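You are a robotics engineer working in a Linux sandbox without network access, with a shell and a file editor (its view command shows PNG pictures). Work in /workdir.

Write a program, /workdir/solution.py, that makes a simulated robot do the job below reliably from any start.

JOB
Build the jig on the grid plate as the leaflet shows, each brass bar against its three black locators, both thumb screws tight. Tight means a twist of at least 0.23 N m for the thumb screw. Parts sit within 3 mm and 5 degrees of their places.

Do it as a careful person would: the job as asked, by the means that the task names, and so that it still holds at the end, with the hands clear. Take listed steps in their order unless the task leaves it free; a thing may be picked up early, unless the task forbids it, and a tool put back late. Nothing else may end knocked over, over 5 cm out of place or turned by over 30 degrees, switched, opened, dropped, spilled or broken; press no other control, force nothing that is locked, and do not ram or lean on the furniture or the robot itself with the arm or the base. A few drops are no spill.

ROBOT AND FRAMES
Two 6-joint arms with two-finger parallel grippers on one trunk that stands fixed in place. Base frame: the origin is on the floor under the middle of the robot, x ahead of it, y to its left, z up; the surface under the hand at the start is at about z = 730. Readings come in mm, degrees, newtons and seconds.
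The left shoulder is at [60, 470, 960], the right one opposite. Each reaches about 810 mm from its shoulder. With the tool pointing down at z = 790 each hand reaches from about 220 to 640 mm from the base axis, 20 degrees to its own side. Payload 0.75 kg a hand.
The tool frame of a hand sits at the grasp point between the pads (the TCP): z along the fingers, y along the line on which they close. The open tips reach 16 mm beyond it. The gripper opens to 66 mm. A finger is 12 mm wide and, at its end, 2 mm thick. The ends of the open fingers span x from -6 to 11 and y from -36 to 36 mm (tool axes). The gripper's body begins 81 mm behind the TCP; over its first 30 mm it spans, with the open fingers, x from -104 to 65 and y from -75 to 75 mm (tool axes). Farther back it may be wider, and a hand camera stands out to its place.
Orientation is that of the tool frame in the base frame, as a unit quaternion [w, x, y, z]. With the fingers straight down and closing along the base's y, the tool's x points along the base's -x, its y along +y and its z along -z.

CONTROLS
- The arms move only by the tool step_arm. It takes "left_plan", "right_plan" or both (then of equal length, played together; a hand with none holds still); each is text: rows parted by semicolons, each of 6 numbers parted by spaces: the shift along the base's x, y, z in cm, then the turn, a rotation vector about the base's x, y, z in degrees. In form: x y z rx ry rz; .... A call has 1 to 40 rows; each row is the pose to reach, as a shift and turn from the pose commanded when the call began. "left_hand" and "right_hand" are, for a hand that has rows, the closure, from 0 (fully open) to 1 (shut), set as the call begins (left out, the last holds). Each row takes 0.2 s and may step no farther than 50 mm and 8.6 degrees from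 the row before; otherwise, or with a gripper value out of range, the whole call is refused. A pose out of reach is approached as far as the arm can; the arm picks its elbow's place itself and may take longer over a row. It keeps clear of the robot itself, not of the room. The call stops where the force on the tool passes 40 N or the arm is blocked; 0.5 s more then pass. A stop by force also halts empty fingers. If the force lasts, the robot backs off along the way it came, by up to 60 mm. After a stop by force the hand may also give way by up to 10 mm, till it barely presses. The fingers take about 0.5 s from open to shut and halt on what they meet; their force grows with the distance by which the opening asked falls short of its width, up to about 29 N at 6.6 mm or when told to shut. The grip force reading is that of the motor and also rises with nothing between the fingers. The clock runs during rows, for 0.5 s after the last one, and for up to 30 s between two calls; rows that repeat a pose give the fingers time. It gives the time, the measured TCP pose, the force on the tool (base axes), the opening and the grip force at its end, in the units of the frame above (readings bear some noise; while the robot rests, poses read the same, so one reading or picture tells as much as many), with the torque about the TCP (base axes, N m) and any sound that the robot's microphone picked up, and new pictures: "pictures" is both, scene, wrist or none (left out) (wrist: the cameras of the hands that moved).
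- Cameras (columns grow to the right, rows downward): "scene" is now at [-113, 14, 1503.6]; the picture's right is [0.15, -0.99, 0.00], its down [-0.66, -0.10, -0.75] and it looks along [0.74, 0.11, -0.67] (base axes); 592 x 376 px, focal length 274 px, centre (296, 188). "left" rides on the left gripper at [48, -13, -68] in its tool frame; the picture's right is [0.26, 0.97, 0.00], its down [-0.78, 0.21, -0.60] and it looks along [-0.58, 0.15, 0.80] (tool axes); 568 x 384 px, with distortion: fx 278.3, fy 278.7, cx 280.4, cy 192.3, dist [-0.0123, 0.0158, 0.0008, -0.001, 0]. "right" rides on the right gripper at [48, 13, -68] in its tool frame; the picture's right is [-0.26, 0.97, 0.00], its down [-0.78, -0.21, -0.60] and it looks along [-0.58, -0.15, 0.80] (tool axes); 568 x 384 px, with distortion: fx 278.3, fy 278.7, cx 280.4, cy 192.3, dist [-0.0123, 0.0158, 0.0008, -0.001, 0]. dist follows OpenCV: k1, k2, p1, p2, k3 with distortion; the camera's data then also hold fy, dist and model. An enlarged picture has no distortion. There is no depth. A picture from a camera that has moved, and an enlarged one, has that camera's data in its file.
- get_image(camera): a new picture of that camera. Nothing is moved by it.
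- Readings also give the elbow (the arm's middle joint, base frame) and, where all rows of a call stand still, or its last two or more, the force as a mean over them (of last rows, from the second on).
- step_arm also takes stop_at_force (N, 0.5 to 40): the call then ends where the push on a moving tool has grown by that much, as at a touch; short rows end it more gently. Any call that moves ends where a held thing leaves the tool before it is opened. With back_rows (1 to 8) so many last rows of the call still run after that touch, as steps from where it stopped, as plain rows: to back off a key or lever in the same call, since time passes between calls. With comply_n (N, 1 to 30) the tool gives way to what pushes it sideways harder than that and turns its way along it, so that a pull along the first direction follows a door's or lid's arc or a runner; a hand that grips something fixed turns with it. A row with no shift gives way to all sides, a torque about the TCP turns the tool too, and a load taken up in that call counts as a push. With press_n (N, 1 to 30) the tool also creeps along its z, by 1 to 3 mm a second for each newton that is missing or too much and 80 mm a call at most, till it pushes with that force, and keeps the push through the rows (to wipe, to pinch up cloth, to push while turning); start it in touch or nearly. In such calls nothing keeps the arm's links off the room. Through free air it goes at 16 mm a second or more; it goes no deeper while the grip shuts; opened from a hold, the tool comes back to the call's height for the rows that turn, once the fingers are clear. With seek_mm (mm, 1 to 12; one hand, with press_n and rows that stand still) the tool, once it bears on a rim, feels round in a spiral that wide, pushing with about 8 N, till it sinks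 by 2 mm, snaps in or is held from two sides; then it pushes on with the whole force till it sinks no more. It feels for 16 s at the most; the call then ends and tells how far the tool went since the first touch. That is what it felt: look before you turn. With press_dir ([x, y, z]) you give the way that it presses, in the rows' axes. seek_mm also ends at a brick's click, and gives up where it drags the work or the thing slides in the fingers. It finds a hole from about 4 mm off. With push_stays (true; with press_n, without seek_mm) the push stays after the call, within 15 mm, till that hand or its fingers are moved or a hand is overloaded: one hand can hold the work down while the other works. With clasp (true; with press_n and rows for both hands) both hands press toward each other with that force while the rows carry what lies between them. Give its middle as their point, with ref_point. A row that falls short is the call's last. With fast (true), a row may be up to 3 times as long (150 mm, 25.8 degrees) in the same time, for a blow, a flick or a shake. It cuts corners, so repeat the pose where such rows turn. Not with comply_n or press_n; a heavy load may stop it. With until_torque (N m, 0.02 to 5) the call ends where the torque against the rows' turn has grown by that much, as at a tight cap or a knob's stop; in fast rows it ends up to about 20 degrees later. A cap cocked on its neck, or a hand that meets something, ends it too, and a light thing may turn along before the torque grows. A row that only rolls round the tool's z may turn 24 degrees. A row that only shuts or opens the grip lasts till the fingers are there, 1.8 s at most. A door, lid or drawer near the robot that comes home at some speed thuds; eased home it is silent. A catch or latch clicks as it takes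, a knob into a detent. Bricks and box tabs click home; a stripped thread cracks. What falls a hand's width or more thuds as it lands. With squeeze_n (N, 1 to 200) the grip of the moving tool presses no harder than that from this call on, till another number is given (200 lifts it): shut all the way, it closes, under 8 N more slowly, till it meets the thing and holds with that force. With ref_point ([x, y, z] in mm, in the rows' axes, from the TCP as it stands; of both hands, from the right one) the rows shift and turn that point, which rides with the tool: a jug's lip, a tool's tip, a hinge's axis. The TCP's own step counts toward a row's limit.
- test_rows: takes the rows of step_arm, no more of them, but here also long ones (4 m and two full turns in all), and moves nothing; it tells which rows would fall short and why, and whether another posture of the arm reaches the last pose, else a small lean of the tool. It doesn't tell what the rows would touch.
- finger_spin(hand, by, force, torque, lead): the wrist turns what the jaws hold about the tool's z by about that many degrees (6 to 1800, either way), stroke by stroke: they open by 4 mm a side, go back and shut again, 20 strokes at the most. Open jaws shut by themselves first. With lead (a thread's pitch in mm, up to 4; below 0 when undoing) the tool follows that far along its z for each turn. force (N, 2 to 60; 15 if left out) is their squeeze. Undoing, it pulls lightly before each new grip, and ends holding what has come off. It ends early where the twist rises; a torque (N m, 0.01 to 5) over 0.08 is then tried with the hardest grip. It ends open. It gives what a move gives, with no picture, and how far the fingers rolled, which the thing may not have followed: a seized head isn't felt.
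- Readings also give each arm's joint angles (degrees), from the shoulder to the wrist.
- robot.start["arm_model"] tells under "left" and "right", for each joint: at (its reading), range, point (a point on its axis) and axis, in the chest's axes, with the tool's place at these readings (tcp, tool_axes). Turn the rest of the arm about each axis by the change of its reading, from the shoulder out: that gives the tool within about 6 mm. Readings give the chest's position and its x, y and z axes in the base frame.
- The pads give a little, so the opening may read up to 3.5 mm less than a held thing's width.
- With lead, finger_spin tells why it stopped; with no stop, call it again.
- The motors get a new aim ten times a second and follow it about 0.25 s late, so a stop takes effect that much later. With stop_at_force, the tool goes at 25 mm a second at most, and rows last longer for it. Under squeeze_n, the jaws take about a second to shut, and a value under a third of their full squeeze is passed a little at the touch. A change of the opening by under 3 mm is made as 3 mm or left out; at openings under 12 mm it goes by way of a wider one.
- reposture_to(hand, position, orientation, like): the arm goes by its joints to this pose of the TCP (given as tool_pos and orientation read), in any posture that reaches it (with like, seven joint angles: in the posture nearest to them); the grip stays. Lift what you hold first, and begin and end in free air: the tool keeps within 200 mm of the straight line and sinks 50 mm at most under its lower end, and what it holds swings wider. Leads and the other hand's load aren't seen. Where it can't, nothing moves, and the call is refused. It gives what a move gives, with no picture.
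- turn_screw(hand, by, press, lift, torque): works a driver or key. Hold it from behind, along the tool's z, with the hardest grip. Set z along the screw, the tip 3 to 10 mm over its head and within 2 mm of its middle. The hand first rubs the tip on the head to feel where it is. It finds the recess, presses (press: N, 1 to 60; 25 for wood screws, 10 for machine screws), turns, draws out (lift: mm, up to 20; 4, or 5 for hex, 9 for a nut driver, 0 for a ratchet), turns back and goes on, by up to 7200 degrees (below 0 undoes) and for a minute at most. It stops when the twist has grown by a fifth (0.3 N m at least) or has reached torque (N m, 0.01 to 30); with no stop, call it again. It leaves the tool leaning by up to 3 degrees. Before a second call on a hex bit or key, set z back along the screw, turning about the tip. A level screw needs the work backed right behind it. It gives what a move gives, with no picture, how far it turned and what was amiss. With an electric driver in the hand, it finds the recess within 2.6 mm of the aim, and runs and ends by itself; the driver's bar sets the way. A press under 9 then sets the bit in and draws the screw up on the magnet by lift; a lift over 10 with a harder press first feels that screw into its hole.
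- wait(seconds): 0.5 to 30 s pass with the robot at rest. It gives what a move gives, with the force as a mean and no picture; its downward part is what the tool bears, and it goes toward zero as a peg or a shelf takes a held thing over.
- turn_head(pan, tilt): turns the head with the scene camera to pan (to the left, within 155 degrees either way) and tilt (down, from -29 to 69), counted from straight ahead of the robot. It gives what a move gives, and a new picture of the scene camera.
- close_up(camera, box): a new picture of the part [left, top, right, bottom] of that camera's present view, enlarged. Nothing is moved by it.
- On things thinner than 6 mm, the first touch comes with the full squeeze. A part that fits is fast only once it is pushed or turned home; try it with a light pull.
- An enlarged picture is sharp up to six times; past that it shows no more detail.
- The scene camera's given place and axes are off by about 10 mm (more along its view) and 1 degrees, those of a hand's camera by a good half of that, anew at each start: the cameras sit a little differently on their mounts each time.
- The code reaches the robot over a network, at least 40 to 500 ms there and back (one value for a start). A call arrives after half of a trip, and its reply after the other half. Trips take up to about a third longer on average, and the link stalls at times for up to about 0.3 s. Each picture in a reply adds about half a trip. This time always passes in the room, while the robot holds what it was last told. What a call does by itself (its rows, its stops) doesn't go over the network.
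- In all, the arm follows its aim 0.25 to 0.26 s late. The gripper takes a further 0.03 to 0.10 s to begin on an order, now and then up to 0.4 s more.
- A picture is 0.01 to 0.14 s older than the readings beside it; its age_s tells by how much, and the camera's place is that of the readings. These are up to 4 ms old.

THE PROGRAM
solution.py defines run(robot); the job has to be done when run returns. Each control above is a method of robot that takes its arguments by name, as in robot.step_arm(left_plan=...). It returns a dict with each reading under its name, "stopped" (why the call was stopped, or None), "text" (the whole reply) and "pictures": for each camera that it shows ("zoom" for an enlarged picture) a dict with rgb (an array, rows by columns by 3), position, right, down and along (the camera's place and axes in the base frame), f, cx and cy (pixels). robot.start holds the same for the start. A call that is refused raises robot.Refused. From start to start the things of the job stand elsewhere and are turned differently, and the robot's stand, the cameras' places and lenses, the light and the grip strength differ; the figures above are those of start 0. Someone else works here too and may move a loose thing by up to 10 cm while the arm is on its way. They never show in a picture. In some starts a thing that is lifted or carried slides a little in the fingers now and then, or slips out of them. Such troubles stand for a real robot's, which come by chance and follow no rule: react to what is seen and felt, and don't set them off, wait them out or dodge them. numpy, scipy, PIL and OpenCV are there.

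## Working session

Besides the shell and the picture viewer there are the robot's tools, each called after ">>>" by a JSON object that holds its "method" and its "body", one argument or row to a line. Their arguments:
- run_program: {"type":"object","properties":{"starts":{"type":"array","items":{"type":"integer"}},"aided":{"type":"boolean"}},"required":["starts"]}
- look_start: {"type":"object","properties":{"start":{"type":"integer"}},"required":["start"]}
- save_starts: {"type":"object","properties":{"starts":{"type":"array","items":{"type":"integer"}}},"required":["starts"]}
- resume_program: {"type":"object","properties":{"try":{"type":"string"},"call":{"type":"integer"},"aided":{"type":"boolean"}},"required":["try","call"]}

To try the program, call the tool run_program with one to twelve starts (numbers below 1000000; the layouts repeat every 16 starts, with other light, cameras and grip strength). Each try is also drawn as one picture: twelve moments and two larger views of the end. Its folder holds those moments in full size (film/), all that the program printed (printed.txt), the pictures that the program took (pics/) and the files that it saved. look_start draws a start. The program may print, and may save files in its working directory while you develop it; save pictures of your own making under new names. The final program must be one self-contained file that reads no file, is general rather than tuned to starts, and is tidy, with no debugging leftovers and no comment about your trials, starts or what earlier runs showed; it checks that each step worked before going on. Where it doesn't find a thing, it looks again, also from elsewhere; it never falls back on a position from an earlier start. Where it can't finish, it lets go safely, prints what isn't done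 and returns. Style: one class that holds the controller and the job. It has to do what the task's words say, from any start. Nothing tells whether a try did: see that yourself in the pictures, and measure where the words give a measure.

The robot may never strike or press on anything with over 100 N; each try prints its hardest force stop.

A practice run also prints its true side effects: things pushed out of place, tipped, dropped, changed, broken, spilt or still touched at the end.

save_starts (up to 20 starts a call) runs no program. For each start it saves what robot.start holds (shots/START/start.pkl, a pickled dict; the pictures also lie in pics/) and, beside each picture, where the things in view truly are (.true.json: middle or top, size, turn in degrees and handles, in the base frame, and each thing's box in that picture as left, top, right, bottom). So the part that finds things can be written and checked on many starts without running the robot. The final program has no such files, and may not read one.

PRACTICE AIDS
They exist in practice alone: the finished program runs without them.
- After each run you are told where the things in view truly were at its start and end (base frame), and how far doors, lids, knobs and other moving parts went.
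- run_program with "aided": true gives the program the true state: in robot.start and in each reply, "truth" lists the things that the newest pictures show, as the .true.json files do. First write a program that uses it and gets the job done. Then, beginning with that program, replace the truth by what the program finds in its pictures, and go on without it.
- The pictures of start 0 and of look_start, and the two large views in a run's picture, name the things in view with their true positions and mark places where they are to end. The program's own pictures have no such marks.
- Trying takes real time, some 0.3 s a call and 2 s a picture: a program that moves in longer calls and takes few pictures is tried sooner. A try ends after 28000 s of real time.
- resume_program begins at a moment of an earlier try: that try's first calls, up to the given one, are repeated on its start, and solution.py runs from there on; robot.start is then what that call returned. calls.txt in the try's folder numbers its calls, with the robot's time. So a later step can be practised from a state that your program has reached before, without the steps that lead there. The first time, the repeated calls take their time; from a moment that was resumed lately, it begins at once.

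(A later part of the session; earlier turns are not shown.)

```bash
cd /workdir; cat src/e_grips.py src/f_job.py src/m_control.py src/n_plan.py src/o_actions.py
```

```text
# ---------------------------------------------------------------- holds

PINCH = np.array([3, 0, 9.0])
HOVER = 40.0


def spins(kind):
    """The turns about its own z that leave a part looking the same."""
    return frame(spin(2, np.arange(0, 360, 10 if kind.is_round else 180) * DEG))


@cache
def grips(name):
    """Poses of the tool in the frame of a part, with the PINCH point in it, and how poorly each holds."""
    kind = next(kind for kind in KINDS if kind.name == name)
    if kind.is_round:
        tilts = np.r_[np.arange(-170, -60, 10), np.arange(-60, 60, 5), np.arange(60, 181, 10)] * DEG
        tilt, place = mesh(tilts, np.arange(kind.high, kind.low - 1, -max(2, kind.high / 9)))
        poses = pointing(np.outer(place, Z), 0, tilt) @ frame(origin=-PINCH)
        face = np.outer(np.arange(kind.low + 0.25, kind.high - 1, 0.5), Z)
        enough, cost = 26, 2.0 * (tilt < 0) * (tilt > -70 * DEG)
    else:
        tilt, place, height = mesh(np.arange(-55, 56, 5) * DEG, np.arange(-24, 25, 4), kind.high - np.arange(0, 7, 2))
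        poses = pointing(np.outer(place, X) + np.outer(height, Z), 0, tilt) @ frame(origin=-PINCH)
        face = np.transpose(mesh(np.arange(-35, 36), [0], np.arange(0.5, kind.high)))
        enough, cost = 130, (place / (9 if kind is BAR else 20)) ** 2 + 1.0 * (tilt < 0)
    x, _, z = np.moveaxis(carry(inverse(poses), face), -1, 0)
    on_pad = (z < 16) & (z > -4) & (abs(x - 3) < 5 + 0.2 * (16 - z))
    share = np.minimum(on_pad.sum(1) / enough, 1)
    usable = share > 0.4
    return poses[usable], (cost + 6 * (1 - share) ** 2)[usable]


def resting_poses(kind, spot):
    """Ways to put a part down at a spot, each with the risk that it doesn't stay so."""
    slope = (77 if kind is SCREW else 90) * DEG * kind.is_round
    turns = [(spin(2, yaw) @ spin(1, slope), "askew" if slope else "level", 1.0)
             for yaw in np.arange(0, 360 if kind.is_round else 180, 30) * DEG]
    if kind.is_round and kind is not SCREW:
        turns.append((np.eye(3), "level", 1.5))
    for turn, stance, risk in turns:
        skin = (kind.skin - kind.middle) @ turn.T
        yield Record(pose=frame(turn, spot - turn @ kind.middle - skin[:, 2].min() * Z), stance=stance, risk=risk)

# ---------------------------------------------------------------- the leaflet

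def leaflet_steps():
    """The places of the parts, step by step; within a step, those farthest from the robot come first."""
    def slots(kind, x, y, z=0, yaw=0):
        return [Record(kind=kind, pose=frame(spin(2, yaw), (x, side * y, z)), part=None,
                       stance="seated" if kind.is_round else "level") for side in ((1, -1) if y else (1,))]
    return [slots(PAD, 30, 60) + slots(PAD, -30, 60),
            slots(LOCATOR, 60, 60) + slots(LOCATOR, 30, 30) + slots(LOCATOR, -30, 30),
            slots(RED_PIN, 60, 0) + slots(BALL, -60, 0) + slots(POST, 0, 120),
            slots(BAR, -4, 60, 12), slots(STRAP, 0, 90, 28, np.pi / 2), slots(SCREW, 0, 90, 40)]

class Failed(Exception):
    """A step did not work; the caller may try it again."""


class JigBuilder:
    """Drives the arms, finds the parts and builds the jig."""

    PARK = np.array([-25, -28, 118, 0, 90, -25]) * DEG
    LEARNING = np.array([0.5, 0.5, 0.5, 0.3, 0.3, 0.3])
    ERROR_SPREAD = np.r_[np.array([1, 1, 1, 3, 3, 5]) * DEG, 20, 20, 20, np.array([0.5, 0.5, 2]) * DEG,
                         5, 5, 5, [0.4 * DEG] * 3]

    def __init__(self, robot):
        self.robot = robot
        self.reply = robot.start
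        self.arms = [self.make_arm(name, sign) for name, sign in (("left", -1), ("right", 1))]
        self.scene = None
        self.parts = []

    def make_arm(self, name, sign):
        start = self.robot.start
        shoulder = np.add(start["arm_model"][name]["point"][1], start["chest position"])
        arm = Record(name=name, sign=sign, shoulder=shoulder, mount=frame(origin=shoulder), zero=np.zeros(6),
                     tip=np.eye(4), errors=np.zeros(18), sightings=[], white=None, way=np.zeros(6), held=None)
        self.read(arm)
        arm.aim = arm.q + sag_and_friction(sign, arm.q)[0]
        arm.lens = arm.given_lens = inverse(self.tool(arm)) @ camera_pose(start["pictures"][name])
        return arm

    # ------------------------------------------------------------ moving

    def read(self, arm):
        """Takes the joint angles from the last reply, refined by the tool pose that it gives."""
        q = np.array(self.reply[arm.name + "_joint angles"])[READ_JOINTS] * DEG
        turn = Rotation.from_quat(np.roll(self.reply[arm.name + "_orientation"], -1)).as_matrix()
        miss = twist_to(frame(turn, self.reply[arm.name + "_tool_pos"] - arm.shoulder), forward(arm.sign, q))
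        weights = 1 / np.array([0.12] * 3 + [0.001] * 3)
        rows = np.vstack([jacobian(arm.sign, q) * weights[:, None], np.eye(6) / 0.0007])
        arm.q = q + np.linalg.lstsq(rows, np.r_[miss * weights, np.zeros(6)], rcond=None)[0]
        arm.opening = max(self.reply[arm.name + "_gripper_width"], 0.0)

    @staticmethod
    def tool_at(arm, q):
        return arm.mount @ forward(arm.sign, q + arm.zero) @ arm.tip

    def tool(self, arm):
        return self.tool_at(arm, arm.q)

    @staticmethod
    def joints_for(arm, pose):
        return backward(arm.sign, inverse(arm.mount) @ pose @ inverse(arm.tip)) - arm.zero

    @staticmethod
    def joint_room(arm, q):
        """How far the joints are from their limits and from a straight elbow or wrist."""
        room = np.minimum(np.minimum(q, q + arm.zero) - JOINT_LOW, JOINT_HIGH - q)
        return room.min(-1)

    def send(self, arm, aims, opening=None, **options):
        """Plays joint aims as rows, cut finer where they are too long; says whether all went through."""
        start, rows, pending = forward(arm.sign, arm.aim), [arm.aim], list(aims)
        while pending:
            step = twist_to(forward(arm.sign, pending[0]), forward(arm.sign, rows[-1]))
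            if length(step[:3]) > 48 or length(step[3:]) > 8.3 * DEG:
                pending.insert(0, (rows[-1] + pending[0]) / 2)
            else:
                rows.append(pending.pop(0))
        rows = rows[1:]
        if len(rows) > 40:
            half = len(rows) // 2
            return self.send(arm, rows[:half], opening) and self.send(arm, rows[half:], **options)
        twists = [twist_to(forward(arm.sign, row), start) / [10, 10, 10, DEG, DEG, DEG] for row in rows]
        options[arm.name + "_plan"] = ";".join(" ".join("%.4f" % value for value in twist) for twist in twists)
        if opening is not None:
            options[arm.name + "_hand"] = float(np.clip(1 - opening / 66, 0, 1))
        self.reply = self.robot.step_arm(**options)
        self.read(arm)
        arm.aim = rows[-1]
        whole = not self.reply["stopped"] and "out of reach" not in self.reply["text"]
        if not whole:
            arm.aim, arm.way = arm.q + sag_and_friction(arm.sign, arm.q)[0], np.zeros(6)
        return whole

    def follow(self, arm, path, hold=0, learn=True, **options):
        """Runs through joint postures, with the aims leading by the sag and the friction."""
        aims, last = [], arm.q
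        for q in path:
            arm.way = np.where(abs(q - last) > 0.01 * DEG, np.sign(q - last), arm.way)
            sag, friction = sag_and_friction(arm.sign, q)
            aims.append(q + sag + arm.way * friction)
            last = q
        whole = self.send(arm, aims + aims[-1:] * hold, **options)
        if whole and learn:
            arm.aim = arm.aim + self.LEARNING * (arm.q - last)
        return whole

    def swing(self, arm, postures, pace=1.0, **options):
        """Goes through the postures, straight in the joints, starting and ending gently."""
        points = np.vstack([arm.q, *postures])
        fine = np.vstack([np.linspace(a, b, 8, endpoint=False) for a, b in zip(points, points[1:])] + [points[-1]])
        poses = forward(arm.sign, fine)
        steps = np.array([twist_to(b, a) for a, b in zip(poses, poses[1:])])
        cost = np.r_[0, np.cumsum(np.maximum(length(steps[:, :3]) / 40, length(steps[:, 3:]) / (7 * DEG)) + 1e-6)]
        count = int(cost[-1] / pace + 2.7)
        speed = np.minimum(np.minimum(np.arange(count) + 1, count - np.arange(count)) ** 1.5, 5)
        marks = np.cumsum(speed) / speed.sum() * cost[-1]
        return self.follow(arm, np.transpose([np.interp(marks, cost, joint) for joint in fine.T]), **options)

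    def line(self, arm, start, goal):
        """Postures along a straight move of the tool."""
        twist = twist_to(goal, start)
        count = 1 + int(max(length(twist[:3]) / 12, length(twist[3:]) / (6 * DEG)))
        return self.joints_for(arm, np.array([nudged(start, twist * (i + 1) / count) for i in range(count)]))

    def glide(self, arm, *goals, pace=0.4, **options):
        poses = [self.tool(arm), *goals]
        return self.swing(arm, [self.line(arm, a, b) for a, b in zip(poses, poses[1:])], pace, **options)

    # ------------------------------------------------------------ cameras

    def scene_view(self, region):
        """A sharp picture of the region (world points), pieced together from enlargements."""
        scene = self.scene
        pixels = project(scene, region)
        size = np.array(scene.rgb.shape[1::-1])
        zoom = int(np.clip(round(1050 / scene.f), 2, 6))
        low, high = np.maximum(np.floor(pixels.min(0)), 0), np.minimum(np.ceil(pixels.max(0)), size)
        tile = size // zoom
        counts = np.ceil((high - low) / (tile - 2)).astype(int)
        view = Record(f=scene.f * zoom, centre=(scene.centre - low) * zoom, pose=scene.pose,
                      rgb=np.zeros((*((high - low)[::-1] * zoom).astype(int), 3), np.float32))
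        for index in np.transpose(mesh(*map(range, counts))):
            corner = np.minimum(np.maximum(low + index * (tile - 2) - 1, 0), size - tile)
            reply = self.robot.close_up(camera="scene", box=[int(v) for v in (*corner, *(corner + tile))])
            piece = make_view(reply["pictures"]["zoom"], scene.pose, scene.white)
            scale = view.f / piece.f
            cv2.warpAffine(piece.rgb, np.c_[scale * np.eye(2), view.centre - scale * piece.centre],
                           view.rgb.shape[1::-1], view.rgb, cv2.INTER_LINEAR, cv2.BORDER_TRANSPARENT)
        view.blockers = []
        return view

    def hand_view(self, arm):
        """The hand camera's picture from the last reply."""
        tool = self.tool(arm)
        view = make_view(self.reply["pictures"][arm.name], tool @ arm.lens, 200 if arm.white is None else arm.white)
        view.blockers = [(finger_pieces(arm.opening) + finger_pieces(arm.opening, KNUCKLE), tool)]
        return view

    @staticmethod
    def plate_grey(view):
        spots = PLATE_HOLES + [-15, 0, 0]
        shown = in_picture(view, project(view, spots), 3) & (spots[:, 0] > -60)
        shown &= ~hidden(view.pose[:3, 3], spots, view.blockers, 2.0)
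        return np.median(sample(cv2.blur(view.rgb, (3, 3)), project(view, spots[shown])), (0,))

    def find_plate(self):
        """Finds the hole grid with the scene camera, which from then on stays as it is."""
        region = np.transpose(mesh([250, 830], [-600, 600], [730]))
        for pan, tilt in ((0, 48), (0, 42), (15, 50), (-15, 50)):
            picture = self.robot.turn_head(pan=pan, tilt=tilt)["pictures"]["scene"]
            self.scene = make_view(picture, camera_pose(picture))
            self.scene.white = np.full(3, 200.0)
            view = self.scene_view(region)
            pose = locate_grid(view, 730 - TABLE_TOP)
            if pose is not None:
                break
        else:
            raise Failed("the grid plate was not found")
        plate = view.pose @ inverse(pose)
        to_world = inverse(frame(spin(2, heading(plate[:3, 0])), plate[:3, 3]))
        for arm in self.arms:
            arm.mount = arm.first_mount = to_world @ arm.mount
        view.pose = self.scene.pose = pose
        self.deck = ([box((-400, 170), (-700, 700), (0, 835), "robot")], to_world)
        grey = self.plate_grey(view)
        self.scene.white *= grey
        view.rgb /= grey
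        return view

    def add_sighting(self, arm, view, search=False):
        """Pairs the holes in a hand camera's picture with the grid's and fits the arm's errors anew."""
        holes = HOLES[in_picture(view, project(view, HOLES), -80 if search else 0)]
        blobs = hole_blobs(view)
        blobs = blobs[(rays(view, blobs)[:, 2] < -0.1) & (abs(on_level(view, blobs, 0)[:, :2]) < [170, 260]).all(1)]
        if len(blobs) < 8 or len(holes) < 8:
            return False
        start = search_holes(view, blobs) if search else view.pose
        _, used, paired = match_holes(view, blobs, holes, start, (5, 3, 1.5, 1))
        if len(used) < max(8, 0.55 * len(blobs)):
            return False
        arm.sightings.append((arm.q, holes[used], (blobs[paired] - view.centre) / view.f))
        postures = np.array([sighting[0] for sighting in arm.sightings])
        points, seen = (np.vstack([sighting[k] for sighting in arm.sightings]) for k in (1, 2))
        owner = np.concatenate([np.full(len(s[1]), index) for index, s in enumerate(arm.sightings)])

        def misfit(errors):
            values = errors * self.ERROR_SPREAD
            arm.zero, arm.mount = values[:6], nudged(arm.first_mount, values[6:12])
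            arm.lens = inverse(arm.tip) @ nudged(arm.given_lens, values[12:])
            local = carry(inverse(self.tool_at(arm, postures) @ arm.lens)[owner], points[:, None])[:, 0]
            return np.r_[(local[:, :2] / local[:, 2:] - seen).ravel() * view.f / 0.5, errors]

        arm.errors = least_squares(misfit, arm.errors, max_nfev=10).x
        misfit(arm.errors)
        return True

    def calibrate(self, arm):
        """Learns the arm's errors from views of the plate, and where its camera sees the fingers."""
        outward = heading(-arm.mount[:3, 3])
        fingers = []
        looks = [(30, 0, 22, 190), (60, -35, 20, 150), (40, 40, 30, 150), (0, 15, 45, 110), (20, -20, 40, 80),
                 (130, -65, 5, 150), (230, -10, 5, 190), (150, 65, 25, 170), (50, 0, 30, 70)]
        for index, (y, swing, tilt, distance) in enumerate(looks * 2):
            if index >= len(looks) and len(arm.sightings) >= 7:
                break
            distance += 30 * (index >= len(looks))
            options = []
            for extra in range(0, 25, 3):
                pose = pointing([-15, -arm.sign * y, 0], outward + arm.sign * swing * DEG, (tilt + extra) * DEG)
                options.append(self.joints_for(arm, pose @ frame(origin=(0, 0, -distance))))
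            options = [q for q in options if self.joint_room(arm, q) > 4 * DEG]
            if not options or (len(arm.sightings) < 2 and distance < 140):
                continue
            self.swing(arm, [options[0]], hold=2, opening=66 if index % 2 == 0 else 50, pictures="wrist")
            if self.add_sighting(arm, self.hand_view(arm), search=len(arm.sightings) < 3):
                fingers.append((self.reply["pictures"][arm.name], arm.opening, self.plate_grey(self.hand_view(arm))))
        if len(arm.sightings) < 5:
            raise Failed("the %s hand's camera does not find the plate" % arm.name)
        arm.white = 200 * np.median([grey for _, _, grey in fingers], 0)
        self.find_fingers(arm, fingers)

    def find_fingers(self, arm, pictures):
        poses = []
        for picture, opening, _ in pictures:
            view = make_view(picture, arm.lens, arm.white)
            view.blockers = [(finger_pieces(opening, [(z + 4, *rest) for z, *rest in FINGER[1:3]]), ORIGIN)]
            pose, support = fit_shape(finger_pieces(opening, FINGER[:2]), np.eye(4), [view],
                                      lambda pose: twist_to(pose, np.eye(4)) / ([2] * 3 + [0.2 * DEG] * 3), (9, 6, 3, 2, 2))
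            poses.append(twist_to(pose, np.eye(4)))
        arm.tip = nudged(np.eye(4), np.median(poses, 0))
        arm.lens = inverse(arm.tip) @ arm.lens


    # ------------------------------------------------------------ planning

    def obstacles(self, *but):
        """Everything that the hand must keep clear of."""
        return [(FIXTURES, ORIGIN), self.deck] + [(part.kind.pieces, part.pose) for part in self.parts
                                                  if not any(part is other for other in but)]

    def reach_cost(self, arm, tools, stay):
        """How awkward these tool poses and the ones above them are; infinite where out of reach."""
        low, high = (self.joints_for(arm, shifted(tools, rise * Z)) for rise in (0, HOVER))
        room = np.minimum(self.joint_room(arm, low), self.joint_room(arm, high))
        cost = (ramp(room, 20 * DEG, 0) * 1.6) ** 2 + stay * ramp(abs(high - arm.q).max(-1), 0, 40 * DEG)
        return np.where((room > 3 * DEG) & (abs(high - low).max(-1) < 40 * DEG), cost, np.inf)

    def rate_holds(self, arm, kind, pose, holds, obstacles, stay=0.0):
        """For each hold on a part in this pose: its cost, the best tool pose for it and the opening."""
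        tools = pose @ spins(kind) @ holds[:, None]
        cost, opening = 12 * tools[..., 2, 1] ** 2, np.zeros(tools.shape[:2])
        cost[(tools[..., 2, 2] > -0.4) | (cost > 4)] = np.inf
        free = np.isfinite(cost)
        cost[free] += self.reach_cost(arm, tools[free], stay)
        free = np.isfinite(cost)
        if free.any():
            gap = distance(carry(tools[free], HAND_BODY), obstacles, 16.0).min(1)
            cost[free] += np.where(gap > 3, 4 * ramp(gap, 16, 0) ** 2, np.inf)
            free = np.isfinite(cost)
        if free.any():
            plays = np.array([18, 12, 7])
            gaps = [distance(carry(tools[free], finger_points(kind.width + play)), obstacles, 5.0).min(1)
                    for play in (*plays, 0)]
            gaps = np.minimum(gaps[:-1], gaps[-1])
            costs = np.where(gaps > 0.3, 3 * ramp(gaps, 5, 0) ** 2, np.inf) + np.array([[0], [0.3], [1.5]])
            cost[free] += costs.min(0)
            opening[free] = kind.width + plays[costs.argmin(0)]
        best = np.arange(len(holds)), cost.argmin(1)
        return Record(cost=cost[best], tool=tools[best], opening=opening[best])

    def free_spots(self, part):
        """Places on the table before the board with room to put the part down, left, middle and right."""
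        spots = np.transpose(mesh(np.arange(-230, -139, 15), np.arange(-390, 391, 15), [TABLE_TOP]))
        room = distance(spots + 6 * Z, [(FIXTURES[1:], ORIGIN)] + self.obstacles(part)[1:], 75.0)
        return [spots[np.argmax(room - 0.1 * length(spots[:, :2] - [-160, y]))] for y in (-260, 0, 260)]

    def plan_move(self, part, goal, stay=0.0):
        """The first hold of the cheapest way to bring the part to the goal, putting it down between if need be."""
        kind, obstacles = part.kind, self.obstacles(part)
        holds, weakness = grips(kind.name)
        places = [Record(pose=part.pose), goal]
        for detour in (False, True):
            if detour:
                places += [rest for spot in self.free_spots(part) for rest in resting_poses(kind, spot)]
            for place in places[2 * detour:]:
                place.rates = [self.rate_holds(arm, kind, place.pose, holds, obstacles, stay * (place is places[0]))
                               for arm in self.arms]
            costs = np.array([[rate.cost for rate in place.rates] for place in places])
            moves = (costs[:, None] + costs + weakness).reshape(len(places), len(places), -1)
            legs = moves.min(2) + [0, 0, *(3 + place.risk for place in places[2:])]
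            onward = dijkstra(np.where(np.isfinite(legs), legs + 0.01, 0).T, indices=1)
            first = 1 + np.argmin((legs[0] + onward)[1:])
            total = legs[0, first] + onward[first]
            if total < (np.inf if detour else 9):
                which, hold = divmod(moves[0, first].argmin(), len(holds))
                rate = places[0].rates[which]
                return Record(arm=self.arms[which], cost=total, tool=rate.tool[hold], opening=rate.opening[hold],
                              goal=places[first])
            if not np.isfinite(costs[0]).any():
                return None
        return None

    def travel(self, arm, goal, **options):
        """Goes to a posture by the lowest way that keeps the hand and its load clear."""
        for other in self.arms:
            if other is not arm and abs(other.q - self.PARK).max() > 8 * DEG:
                self.travel(other, self.PARK)
        points = np.vstack([HAND_BODY, finger_points(arm.opening)]
                           + ([carry(arm.held.in_hand, arm.held.kind.skin)] if arm.held else []))
        obstacles, ways = self.obstacles(arm.held), []
        for rise in (0, 4, 8, 13, 20):
            for tuck in (0, 12):
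                lift = np.array([0, -rise - tuck, 1.5 * tuck, 0, 0, 0]) * DEG
                way = [np.minimum(q + lift, JOINT_HIGH) for q in (arm.q, goal)] * bool(rise) + [goal]
                postures = np.vstack([np.linspace(a, b, 14) for a, b in zip([arm.q] + way, way)])
                tools = self.tool_at(arm, postures)
                gaps = distance(carry(tools, points), obstacles).min(1)
                ends = np.minimum(*(gaps[k] + 0.15 * length(tools[:, :3, 3] - tools[k, :3, 3]) for k in (0, -1)))
                ways.append((min((gaps - np.minimum(ends - 3, 22)).min(), 0), -len(ways), way))
                if ways[-1][0] == 0:
                    return self.swing(arm, way, **options)
        return self.swing(arm, max(ways)[2], 0.6, **options)

    # ------------------------------------------------------------ handling

    def settle(self, arm, goal, within, point=PINCH, tries=4):
        """Corrects till a point that rides with the tool is over its place; says whether it got there."""
        for left in range(tries, -1, -1):
            miss = carry(self.tool(arm), [point])[0] - carry(goal, [point])[0]
            if length(miss * [1, 1, 0.5]) < within:
                return True
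            if left:
                self.follow(arm, [self.joints_for(arm, goal)], hold=2)
        return False

    def set_jaws(self, arm, opening, rows=5, **options):
        return self.send(arm, [arm.aim] * rows, opening, **options)

    def snap(self, arm):
        """A new picture of the hand's camera, with the arm at rest."""
        self.send(arm, [arm.aim], pictures="wrist")
        return self.hand_view(arm)

    def look_at(self, arm, part, view):
        """Finds the part anew in a hand camera's view."""
        supports = self.obstacles(part)
        view.blockers = view.blockers + supports
        middle = carry(part.pose, [part.kind.middle])[0]
        coarse = weigh_colours(crop(view, middle, part.kind.radius + 45), {piece.colour for piece in part.kind.pieces})
        return locate(part.kind, view, coarse, project(coarse, middle).round(), supports, 20, [part])[0]

    def look_in_hand(self, arm, view):
        """Fits the held part to the view; returns how well it is borne out."""
        part, tool = arm.held, self.tool(arm)
        along = 2 if part.kind.is_round else 0
        expected = part.in_hand

        def prior(pose):
            local = inverse(tool) @ pose
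            middle = carry(local, [part.kind.middle])[0]
            drift = twist_to(local, expected) / ([5] * 3 + [10 * DEG] * 3)
            return np.r_[middle[1] / 0.7, local[1, along] / (2 * DEG), drift]

        pose, support = fit_shape(part.kind.drawn, tool @ expected, [view], prior, (14, 9, 6, 4, 3, 2))
        part.in_hand = inverse(tool) @ pose
        return support
```

```bash
cd /workdir; cat dev/h.py; cat dev/build.sh; cat solution.py; cat dev/mont.py; cat dev/t19.py
```

```text
"""dev harness"""
from jig import *
from show import draw
import pickle, time, sys
np.set_printoptions(precision=2,suppress=True,linewidth=200)
KN={k.name:k for k in KINDS}
class Pk(pickle.Pickler):
    def persistent_id(s,o):
        if o is FIXTURES: return 'FIX'
        for k in KINDS:
            if o is k: return k.name
            if o is k.pieces: return 'p:'+k.name
class Up(pickle.Unpickler):
    def persistent_load(s,i): return FIXTURES if i=='FIX' else KN[i[2:]].pieces if i[:2]=='p:' else KN[i]
def dump(o,p):
    with open(p,'wb') as f: Pk(f).dump(o)
def undump(p): return Up(open(p,'rb')).load()
def save(b,p='state.pkl'): dump({k:v for k,v in vars(b).items() if k!='robot'},p)
def load(robot,p,cls=None):
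    cls=cls or JigBuilder; b=cls.__new__(cls); vars(b).update(undump(p if p[0]=='/' else '/workdir/runs/'+p)); b.robot=robot; return b
def put(name,im): cv2.imwrite(name,im[...,::-1])
def tilt(pose): return np.arccos(pose[2,2].clip(-1,1))/DEG
def ps(p): return '%s %s t%.0f y%.0f %s f%.2f s%.2f'%(p.kind.name,p.pose[:3,3].round(1),tilt(p.pose),heading(p.pose[:3,2 if p.kind.is_round else 0])/DEG,p.stance,p.fill,p.support)
#!/bin/sh
cat /workdir/src/[a-z]_*.py > /workdir/dev/jig.py
import sys; sys.path.insert(0,'/workdir/dev')
from h import *
def pick(b,part,goal,tilts=np.arange(20,61,5)*DEG,tag='p',**kw):
    t=time.process_time(); plan=b.plan_move(part,goal,tilts); a=plan.arm
    print('plan',a.name,plan.cost.round(2),tilt(plan.tool),plan.opening,round(time.process_time()-t,2))
    b.travel(a,b.joints_for(a,shifted(plan.tool,[0,0,40])),hold=2,opening=plan.opening+14,pictures='wrist')
    v=b.hand_view(a); new=b.look_at(a,part,v); print(ps(part),'->',ps(new)); put(tag+'_look.png',draw(v,[new]))
    vars(part).update(vars(new)); plan=b.plan_move(part,goal,tilts,[a])
    b.glide(a,shifted(plan.tool,[0,0,22]),opening=plan.opening,hold=2); b.settle(a,shifted(plan.tool,[0,0,22]),1.5)
    b.glide(a,plan.tool,hold=2,pace=.25); print('at',twist_to(b.tool(a),plan.tool)[:3]); b.settle(a,plan.tool,1.2,tries=2); print('at',twist_to(b.tool(a),plan.tool)[:3])
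    b.set_jaws(a,0,**kw); print('closed',a.opening,b.reply[a.name+'_gripper_force'],twist_to(b.tool(a),plan.tool)[:3])
    a.held=part; part.in_hand=inverse(b.tool(a))@part.pose; e=part.in_hand
    b.glide(a,shifted(plan.tool,[0,0,40]),hold=2,pictures='wrist'); v=b.hand_view(a); s=b.look_in_hand(a,v); t=twist_to(part.in_hand,e)
    print('lifted',a.opening,'support',round(s,2),t[:3],t[3:]/DEG); part.pose=b.tool(a)@part.in_hand; put(tag+'_hand.png',draw(v,[part]))
    return a
def run(robot):
    b=load(robot,'015_start5/state.pkl'); L,R=b.arms
    v=b.view; v.blockers=[(FIXTURES,ORIGIN)]
    b.parts=find_parts(v,[(k,k.count) for k in KINDS],[],v.blockers)
    for p in b.parts: print(ps(p))
    put('found.png',draw(v,b.parts))
    part=min((p for p in b.parts if p.kind is PAD),key=lambda p:length(p.pose[:3,3]-[-136,74,-20]))
    goal=frame(origin=(-30,60,0)); a=pick(b,part,goal)
    c,tools,op=b.rate_grips(a,PAD,goal,inverse(part.in_hand)[None],b.obstacles(part)); T=tools[0]; print('place',c,op,tilt(T))
    b.travel(a,b.joints_for(a,shifted(T,[0,0,30])),hold=2,pictures='wrist')
    v=b.hand_view(a); p0=v.pose; print('sighting',b.add_sighting(a,v)); v=b.hand_view(a); print(twist_to(v.pose,p0)); e=part.in_hand; print(b.look_in_hand(a,v),twist_to(part.in_hand,e))
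    c,tools,op=b.rate_grips(a,PAD,goal,inverse(part.in_hand)[None],b.obstacles(part)); T=tools[0]
    tip=carry(part.in_hand,[[0,0,-12]])[0]; at=lambda:(carry(b.tool(a),[tip])[0]-goal[:3,3])
    b.T=T; save(b)
    for k,(dx,dy) in enumerate([(0,0),(1,0),(0,1),(-1.5,0),(0,-1.5),(2,0),(0,2),(-2.5,0),(0,-2.5),(3,0),(0,3.5)]):
        H=shifted(T,[dx,dy,15]); b.glide(a,H,hold=2); b.settle(a,H,.6,tip); s=at()
        b.glide(a,shifted(T,[dx,dy,5]),hold=2,pace=.2,learn=False,pictures='wrist'); v=b.hand_view(a); keep=part.in_hand; sup=b.look_in_hand(a,v); t=twist_to(part.in_hand,keep)
        print((dx,dy),'from',s,'to',at(),'slip',t[:3],(t[3:]/DEG).round(1),round(sup,2),np.array(b.reply[a.name+'_contact_force'])); part.pose=b.tool(a)@part.in_hand; put('i%02d.png'%k,draw(v,[part])); part.in_hand=keep
    b.glide(a,shifted(T,[0,0,25]),hold=2); save(b)
import sys,glob,cv2,numpy as np
# mont.py dir pattern cols scale [first] [count] [flip]
d,pat,cols,sc=sys.argv[1],sys.argv[2],int(sys.argv[3]),float(sys.argv[4])
F=sorted(glob.glob(f'/workdir/runs/{d}/{pat}'))
if len(sys.argv)>5: F=F[int(sys.argv[5]):][:int(sys.argv[6])]
ims=[]
for f in F:
    im=cv2.imread(f)
    if 'left' in f or 'right' in f: im=im[::-1,::-1]
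    im=cv2.resize(im,(int(568*sc),int(384*sc)),interpolation=cv2.INTER_AREA); cv2.putText(im,f.split('/')[-1][:-4],(3,14),0,.45,(0,255,255),1); ims.append(im)
while len(ims)%cols: ims.append(ims[0]*0)
cv2.imwrite('/workdir/pics/a.png',np.vstack([np.hstack(ims[i:i+cols]) for i in range(0,len(ims),cols)]))
from h import *
from scenes import PC
import os
S=pickle.load(open('scenes.pkl','rb'))
def builder(s):
    b=load(None,'015_start5/state.pkl'); d=np.r_[np.subtract((520,-20),PC[s]),0]
    for a in b.arms: a.zero=np.zeros(6); a.tip=np.eye(4); a.mount=frame(origin=a.shoulder-[*PC[s],762])
    b.deck=(b.deck[0],frame(origin=-np.r_[PC[s],762]))
    f=f'/tmp/parts{s}.pkl'
    if not os.path.exists(f):
        v,T=S[s]; v.blockers=[(FIXTURES,ORIGIN)]; dump(find_parts(v,[(k,k.count) for k in KINDS],[],v.blockers),f)
    b.parts=undump(f); return b
if __name__=='__main__':
  for s in map(int,sys.argv[1:]):
    b=builder(s); txt='%d:'%s; t=time.time(); done=[]
    for step in leaflet_steps():
        for slot in step:
            c=[p for p in b.parts if p.kind is slot.kind and not any(p is d for d in done)]
            if not c: continue
            p=max(c,key=lambda p:p.pose[1,3]*np.sign(slot.pose[1,3])); plan=b.plan_move(p,slot)
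            if plan is None: txt+=' [NONE %s %s t%d y%d]'%(p.kind.name,p.pose[:3,3].round().astype(int),tilt(p.pose),heading(p.pose[:3,2*p.kind.is_round])/DEG)
            elif plan.goal is not slot or plan.cost>6: txt+=' [%s %.0f %s %s t%d y%d]'%('via' if plan.goal is not slot else 'hard',plan.cost,p.kind.name,p.pose[:3,3].round().astype(int),tilt(p.pose),heading(p.pose[:3,2*p.kind.is_round])/DEG)
            p.pose=slot.pose; done.append(p)
    print(txt,'%.0fs'%(time.time()-t),flush=True)
```

View /workdir/start0/pics/000_scene.png

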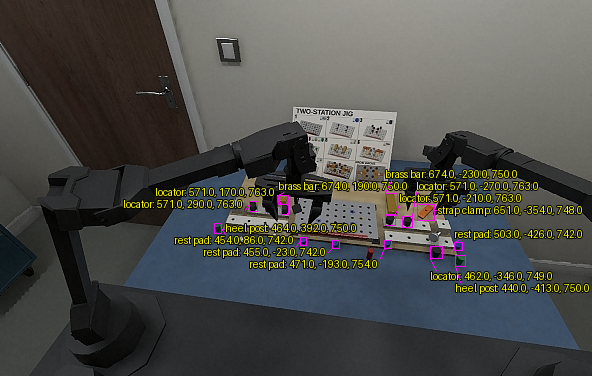

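```bash
cd /workdir; ls pics runs | head -120; cat dev/show.py; ls runs/017_start5; cat runs/017_start5/printed.txt | head -50
```

```text
pics:
a.png
b.png
g2.png
g3.png
leaf.png
leafs.png
m0.png
m1.png
m2.png
m3.png

runs:
002_start1
003_start0
004_start0
005_start0
006_start0
007_start0
007_start1
007_start2
007_start3
007_start4
007_start5
007_start6
007_start7
008_start10
008_start11
008_start12
008_start13
008_start14
008_start15
008_start8
008_start9
009_start3
010_start0
010_start5
010_start7
011_start12
011_start3
012_start0
012_start5
012_start7
013_start5
013_start7
014_start5
014_start7
015_start0
015_start10
015_start3
015_start5
016_start5
017_start5
from jig import *
def draw(v,parts,z=1.5,gain=170,col=(255,0,255)):
    im=cv2.resize(np.clip(v.rgb*gain,0,255).astype(np.uint8),None,fx=z,fy=z)
    for p in parts:
        pts=outline(v,p.kind.drawn,p.pose)[0]
        for u in (project(v,pts)+.5)*z-.5: cv2.circle(im,tuple(u.round().astype(int)),0 if z<1.8 else 1,col,-1)
    return im
calls.txt
film
film.png
found.png
i00.png
i01.png
i02.png
i03.png
i04.png
i05.png
i06.png
i07.png
i08.png
i09.png
i10.png
p_hand.png
p_look.png
pics
printed.txt
solution.py
state.pkl
brass bar [ 106.3 -210.3  -20.2] t0 y-0 level f0.85 s0.86
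brass bar [106.3 210.4 -20.2] t0 y0 level f0.87 s0.84
strap [138.7 320.  -20.2] t0 y72 level f0.90 s0.88
strap [ 163.7 -300.7  -20.2] t0 y31 level f0.89 s0.87
pad [-130.9 -353.4  -20. ] t0 y134 level f0.84 s0.80
pad [-134.8   74.1  -20. ] t0 y-1 level f0.88 s0.76
pad [ -39.5 -408.8  -20. ] t0 y-111 level f0.63 s0.74
pad [-60.2 190.1  -5.4] t0 y12 seated f0.54 s0.77
heel post [-144.  -164.2  -20. ] t0 y-14 level f0.78 s0.85
heel post [-124.7  304.3  -20.1] t0 y-112 level f0.74 s0.83
red pin [-144.8  -91.2  -20. ] t0 y49 level f0.66 s0.87
datum ball [-132.   231.1  -20. ] t0 y180 level f0.67 s0.70
locator [-29.3 250.5  -6.1] t0 y-107 level f0.79 s0.78
locator [  2.1 190.2  -5.1] t0 y-23 seated f0.68 s0.88
locator [   2.  -190.3   -5.2] t0 y16 seated f0.67 s0.86
locator [   1.9 -310.3   -5.3] t0 y9 seated f0.64 s0.86
locator [  2.  310.3  -5.1] t0 y-14 seated f0.65 s0.87
locator [-115.9 -229.4  -20.1] t0 y140 level f0.65 s0.77
thumb screw [   1.5 -370.2   26.5] t0 y-25 seated f0.64 s0.85
thumb screw [-153.3  374.6  -16.6] t91 y-159 askew f0.23 s0.53
plan left 1.59 145.0119026606447 40.0 0.23
pad [-134.8   74.1  -20. ] t0 y-1 level f0.88 s0.76 -> pad [-135.5   73.3  -19.4] t0 y151 level f0.80 s0.86
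at [ 0.12  0.24 -0.21]
at [ 0.12  0.24 -0.21]
closed 20.4 33.0 [ 0.52 -1.07  0.08]
lifted 20.4 support 0.71 [-0.27 -1.37  0.21] [ 0.04  0.29 -0.72]
place [0.09] [40.] 144.39428264420332
sighting True
[ 0.28  0.05  0.13 -0.    0.   -0.  ]
0.7572812161468363 [-0.13 -0.06  0.88  0.   -0.    0.01]
(0, 0) from [ 0.35 -0.3   3.03] to [ 0.24  0.05 -5.79] slip [ 0.36  0.05 -0.26] [-0.3  0.4  0. ] 0.59 [-10.5   6.3   3.9]
(1, 0) from [0.86 0.03 3.61] to [ 1.76 -0.93  0.26] slip [ 0.25  0.06 -0.04] [-0.7  0.1 -0.5] 0.67 [-8.2  5.5  9.6]
(0, 1) from [ 0.02 -0.3   3.73] to [ 0.24 -0.63 -3.92] slip [ 0.26  0.07 -0.08] [-0.3  0.3 -0.1] 0.61 [-7.4  4.5  4.9]
(-1.5, 0) from [-1.08  0.14  2.85] to [-0.19 -0.35 -4.28] slip [ 0.43  0.03 -0.41] [-0.2  0.5 -0. ] 0.62 [0.6 0.6 4.1]
(0, -1.5) from [-0.4  -1.63  3.36] to [ 2.09 -3.85  0.42] slip [ 0.37  0.01 -0.34] [-0.5  0.2 -0.7] 0.68 [-9.7  8.2  6.8]
(2, 0) from [ 2.22 -0.45  3.61] to [ 2.13 -0.47  0.36] slip [0.2  0.11 0.05] [-0.7 -0.1 -0.5] 0.68 [-10.4   6.6  10. ]
(0, 2) from [-0.17  2.2   2.96] to [ 0.24 -0.26 -3.61] slip [ 0.4   0.04 -0.35] [-0.5  0.5 -0.5] 0.64 [-9.   5.9  3.6]
(-2.5, 0) from [-2.21  0.07  3.52] to [-0.15 -0.31 -4.28] slip [ 0.39  0.04 -0.31] [-0.   0.5  0. ] 0.62 [-6.7  5.3  4. ]
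(0, -2.5) from [-0.03 -2.73  3.09] to [ 0.65 -3.15  0.42] slip [ 0.26 -0.01 -0.05] [-0.3  0.2 -0.2] 0.7 [-9.   7.2  8.5]
(3, 0) from [3.14 0.15 3.08] to [ 4.85 -2.41  0.79] slip [ 0.35  0.07 -0.3 ] [-0.8  0.1 -0.3] 0.7 [-10.5   7.    7.7]
(0, 3.5) from [0.51 3.42 2.46] to [1.67 2.57 0.64] slip [0.17 0.1  0.08] [-0.6 -0.  -0.3] 0.71 [-6.6  5.1  8.1]
```

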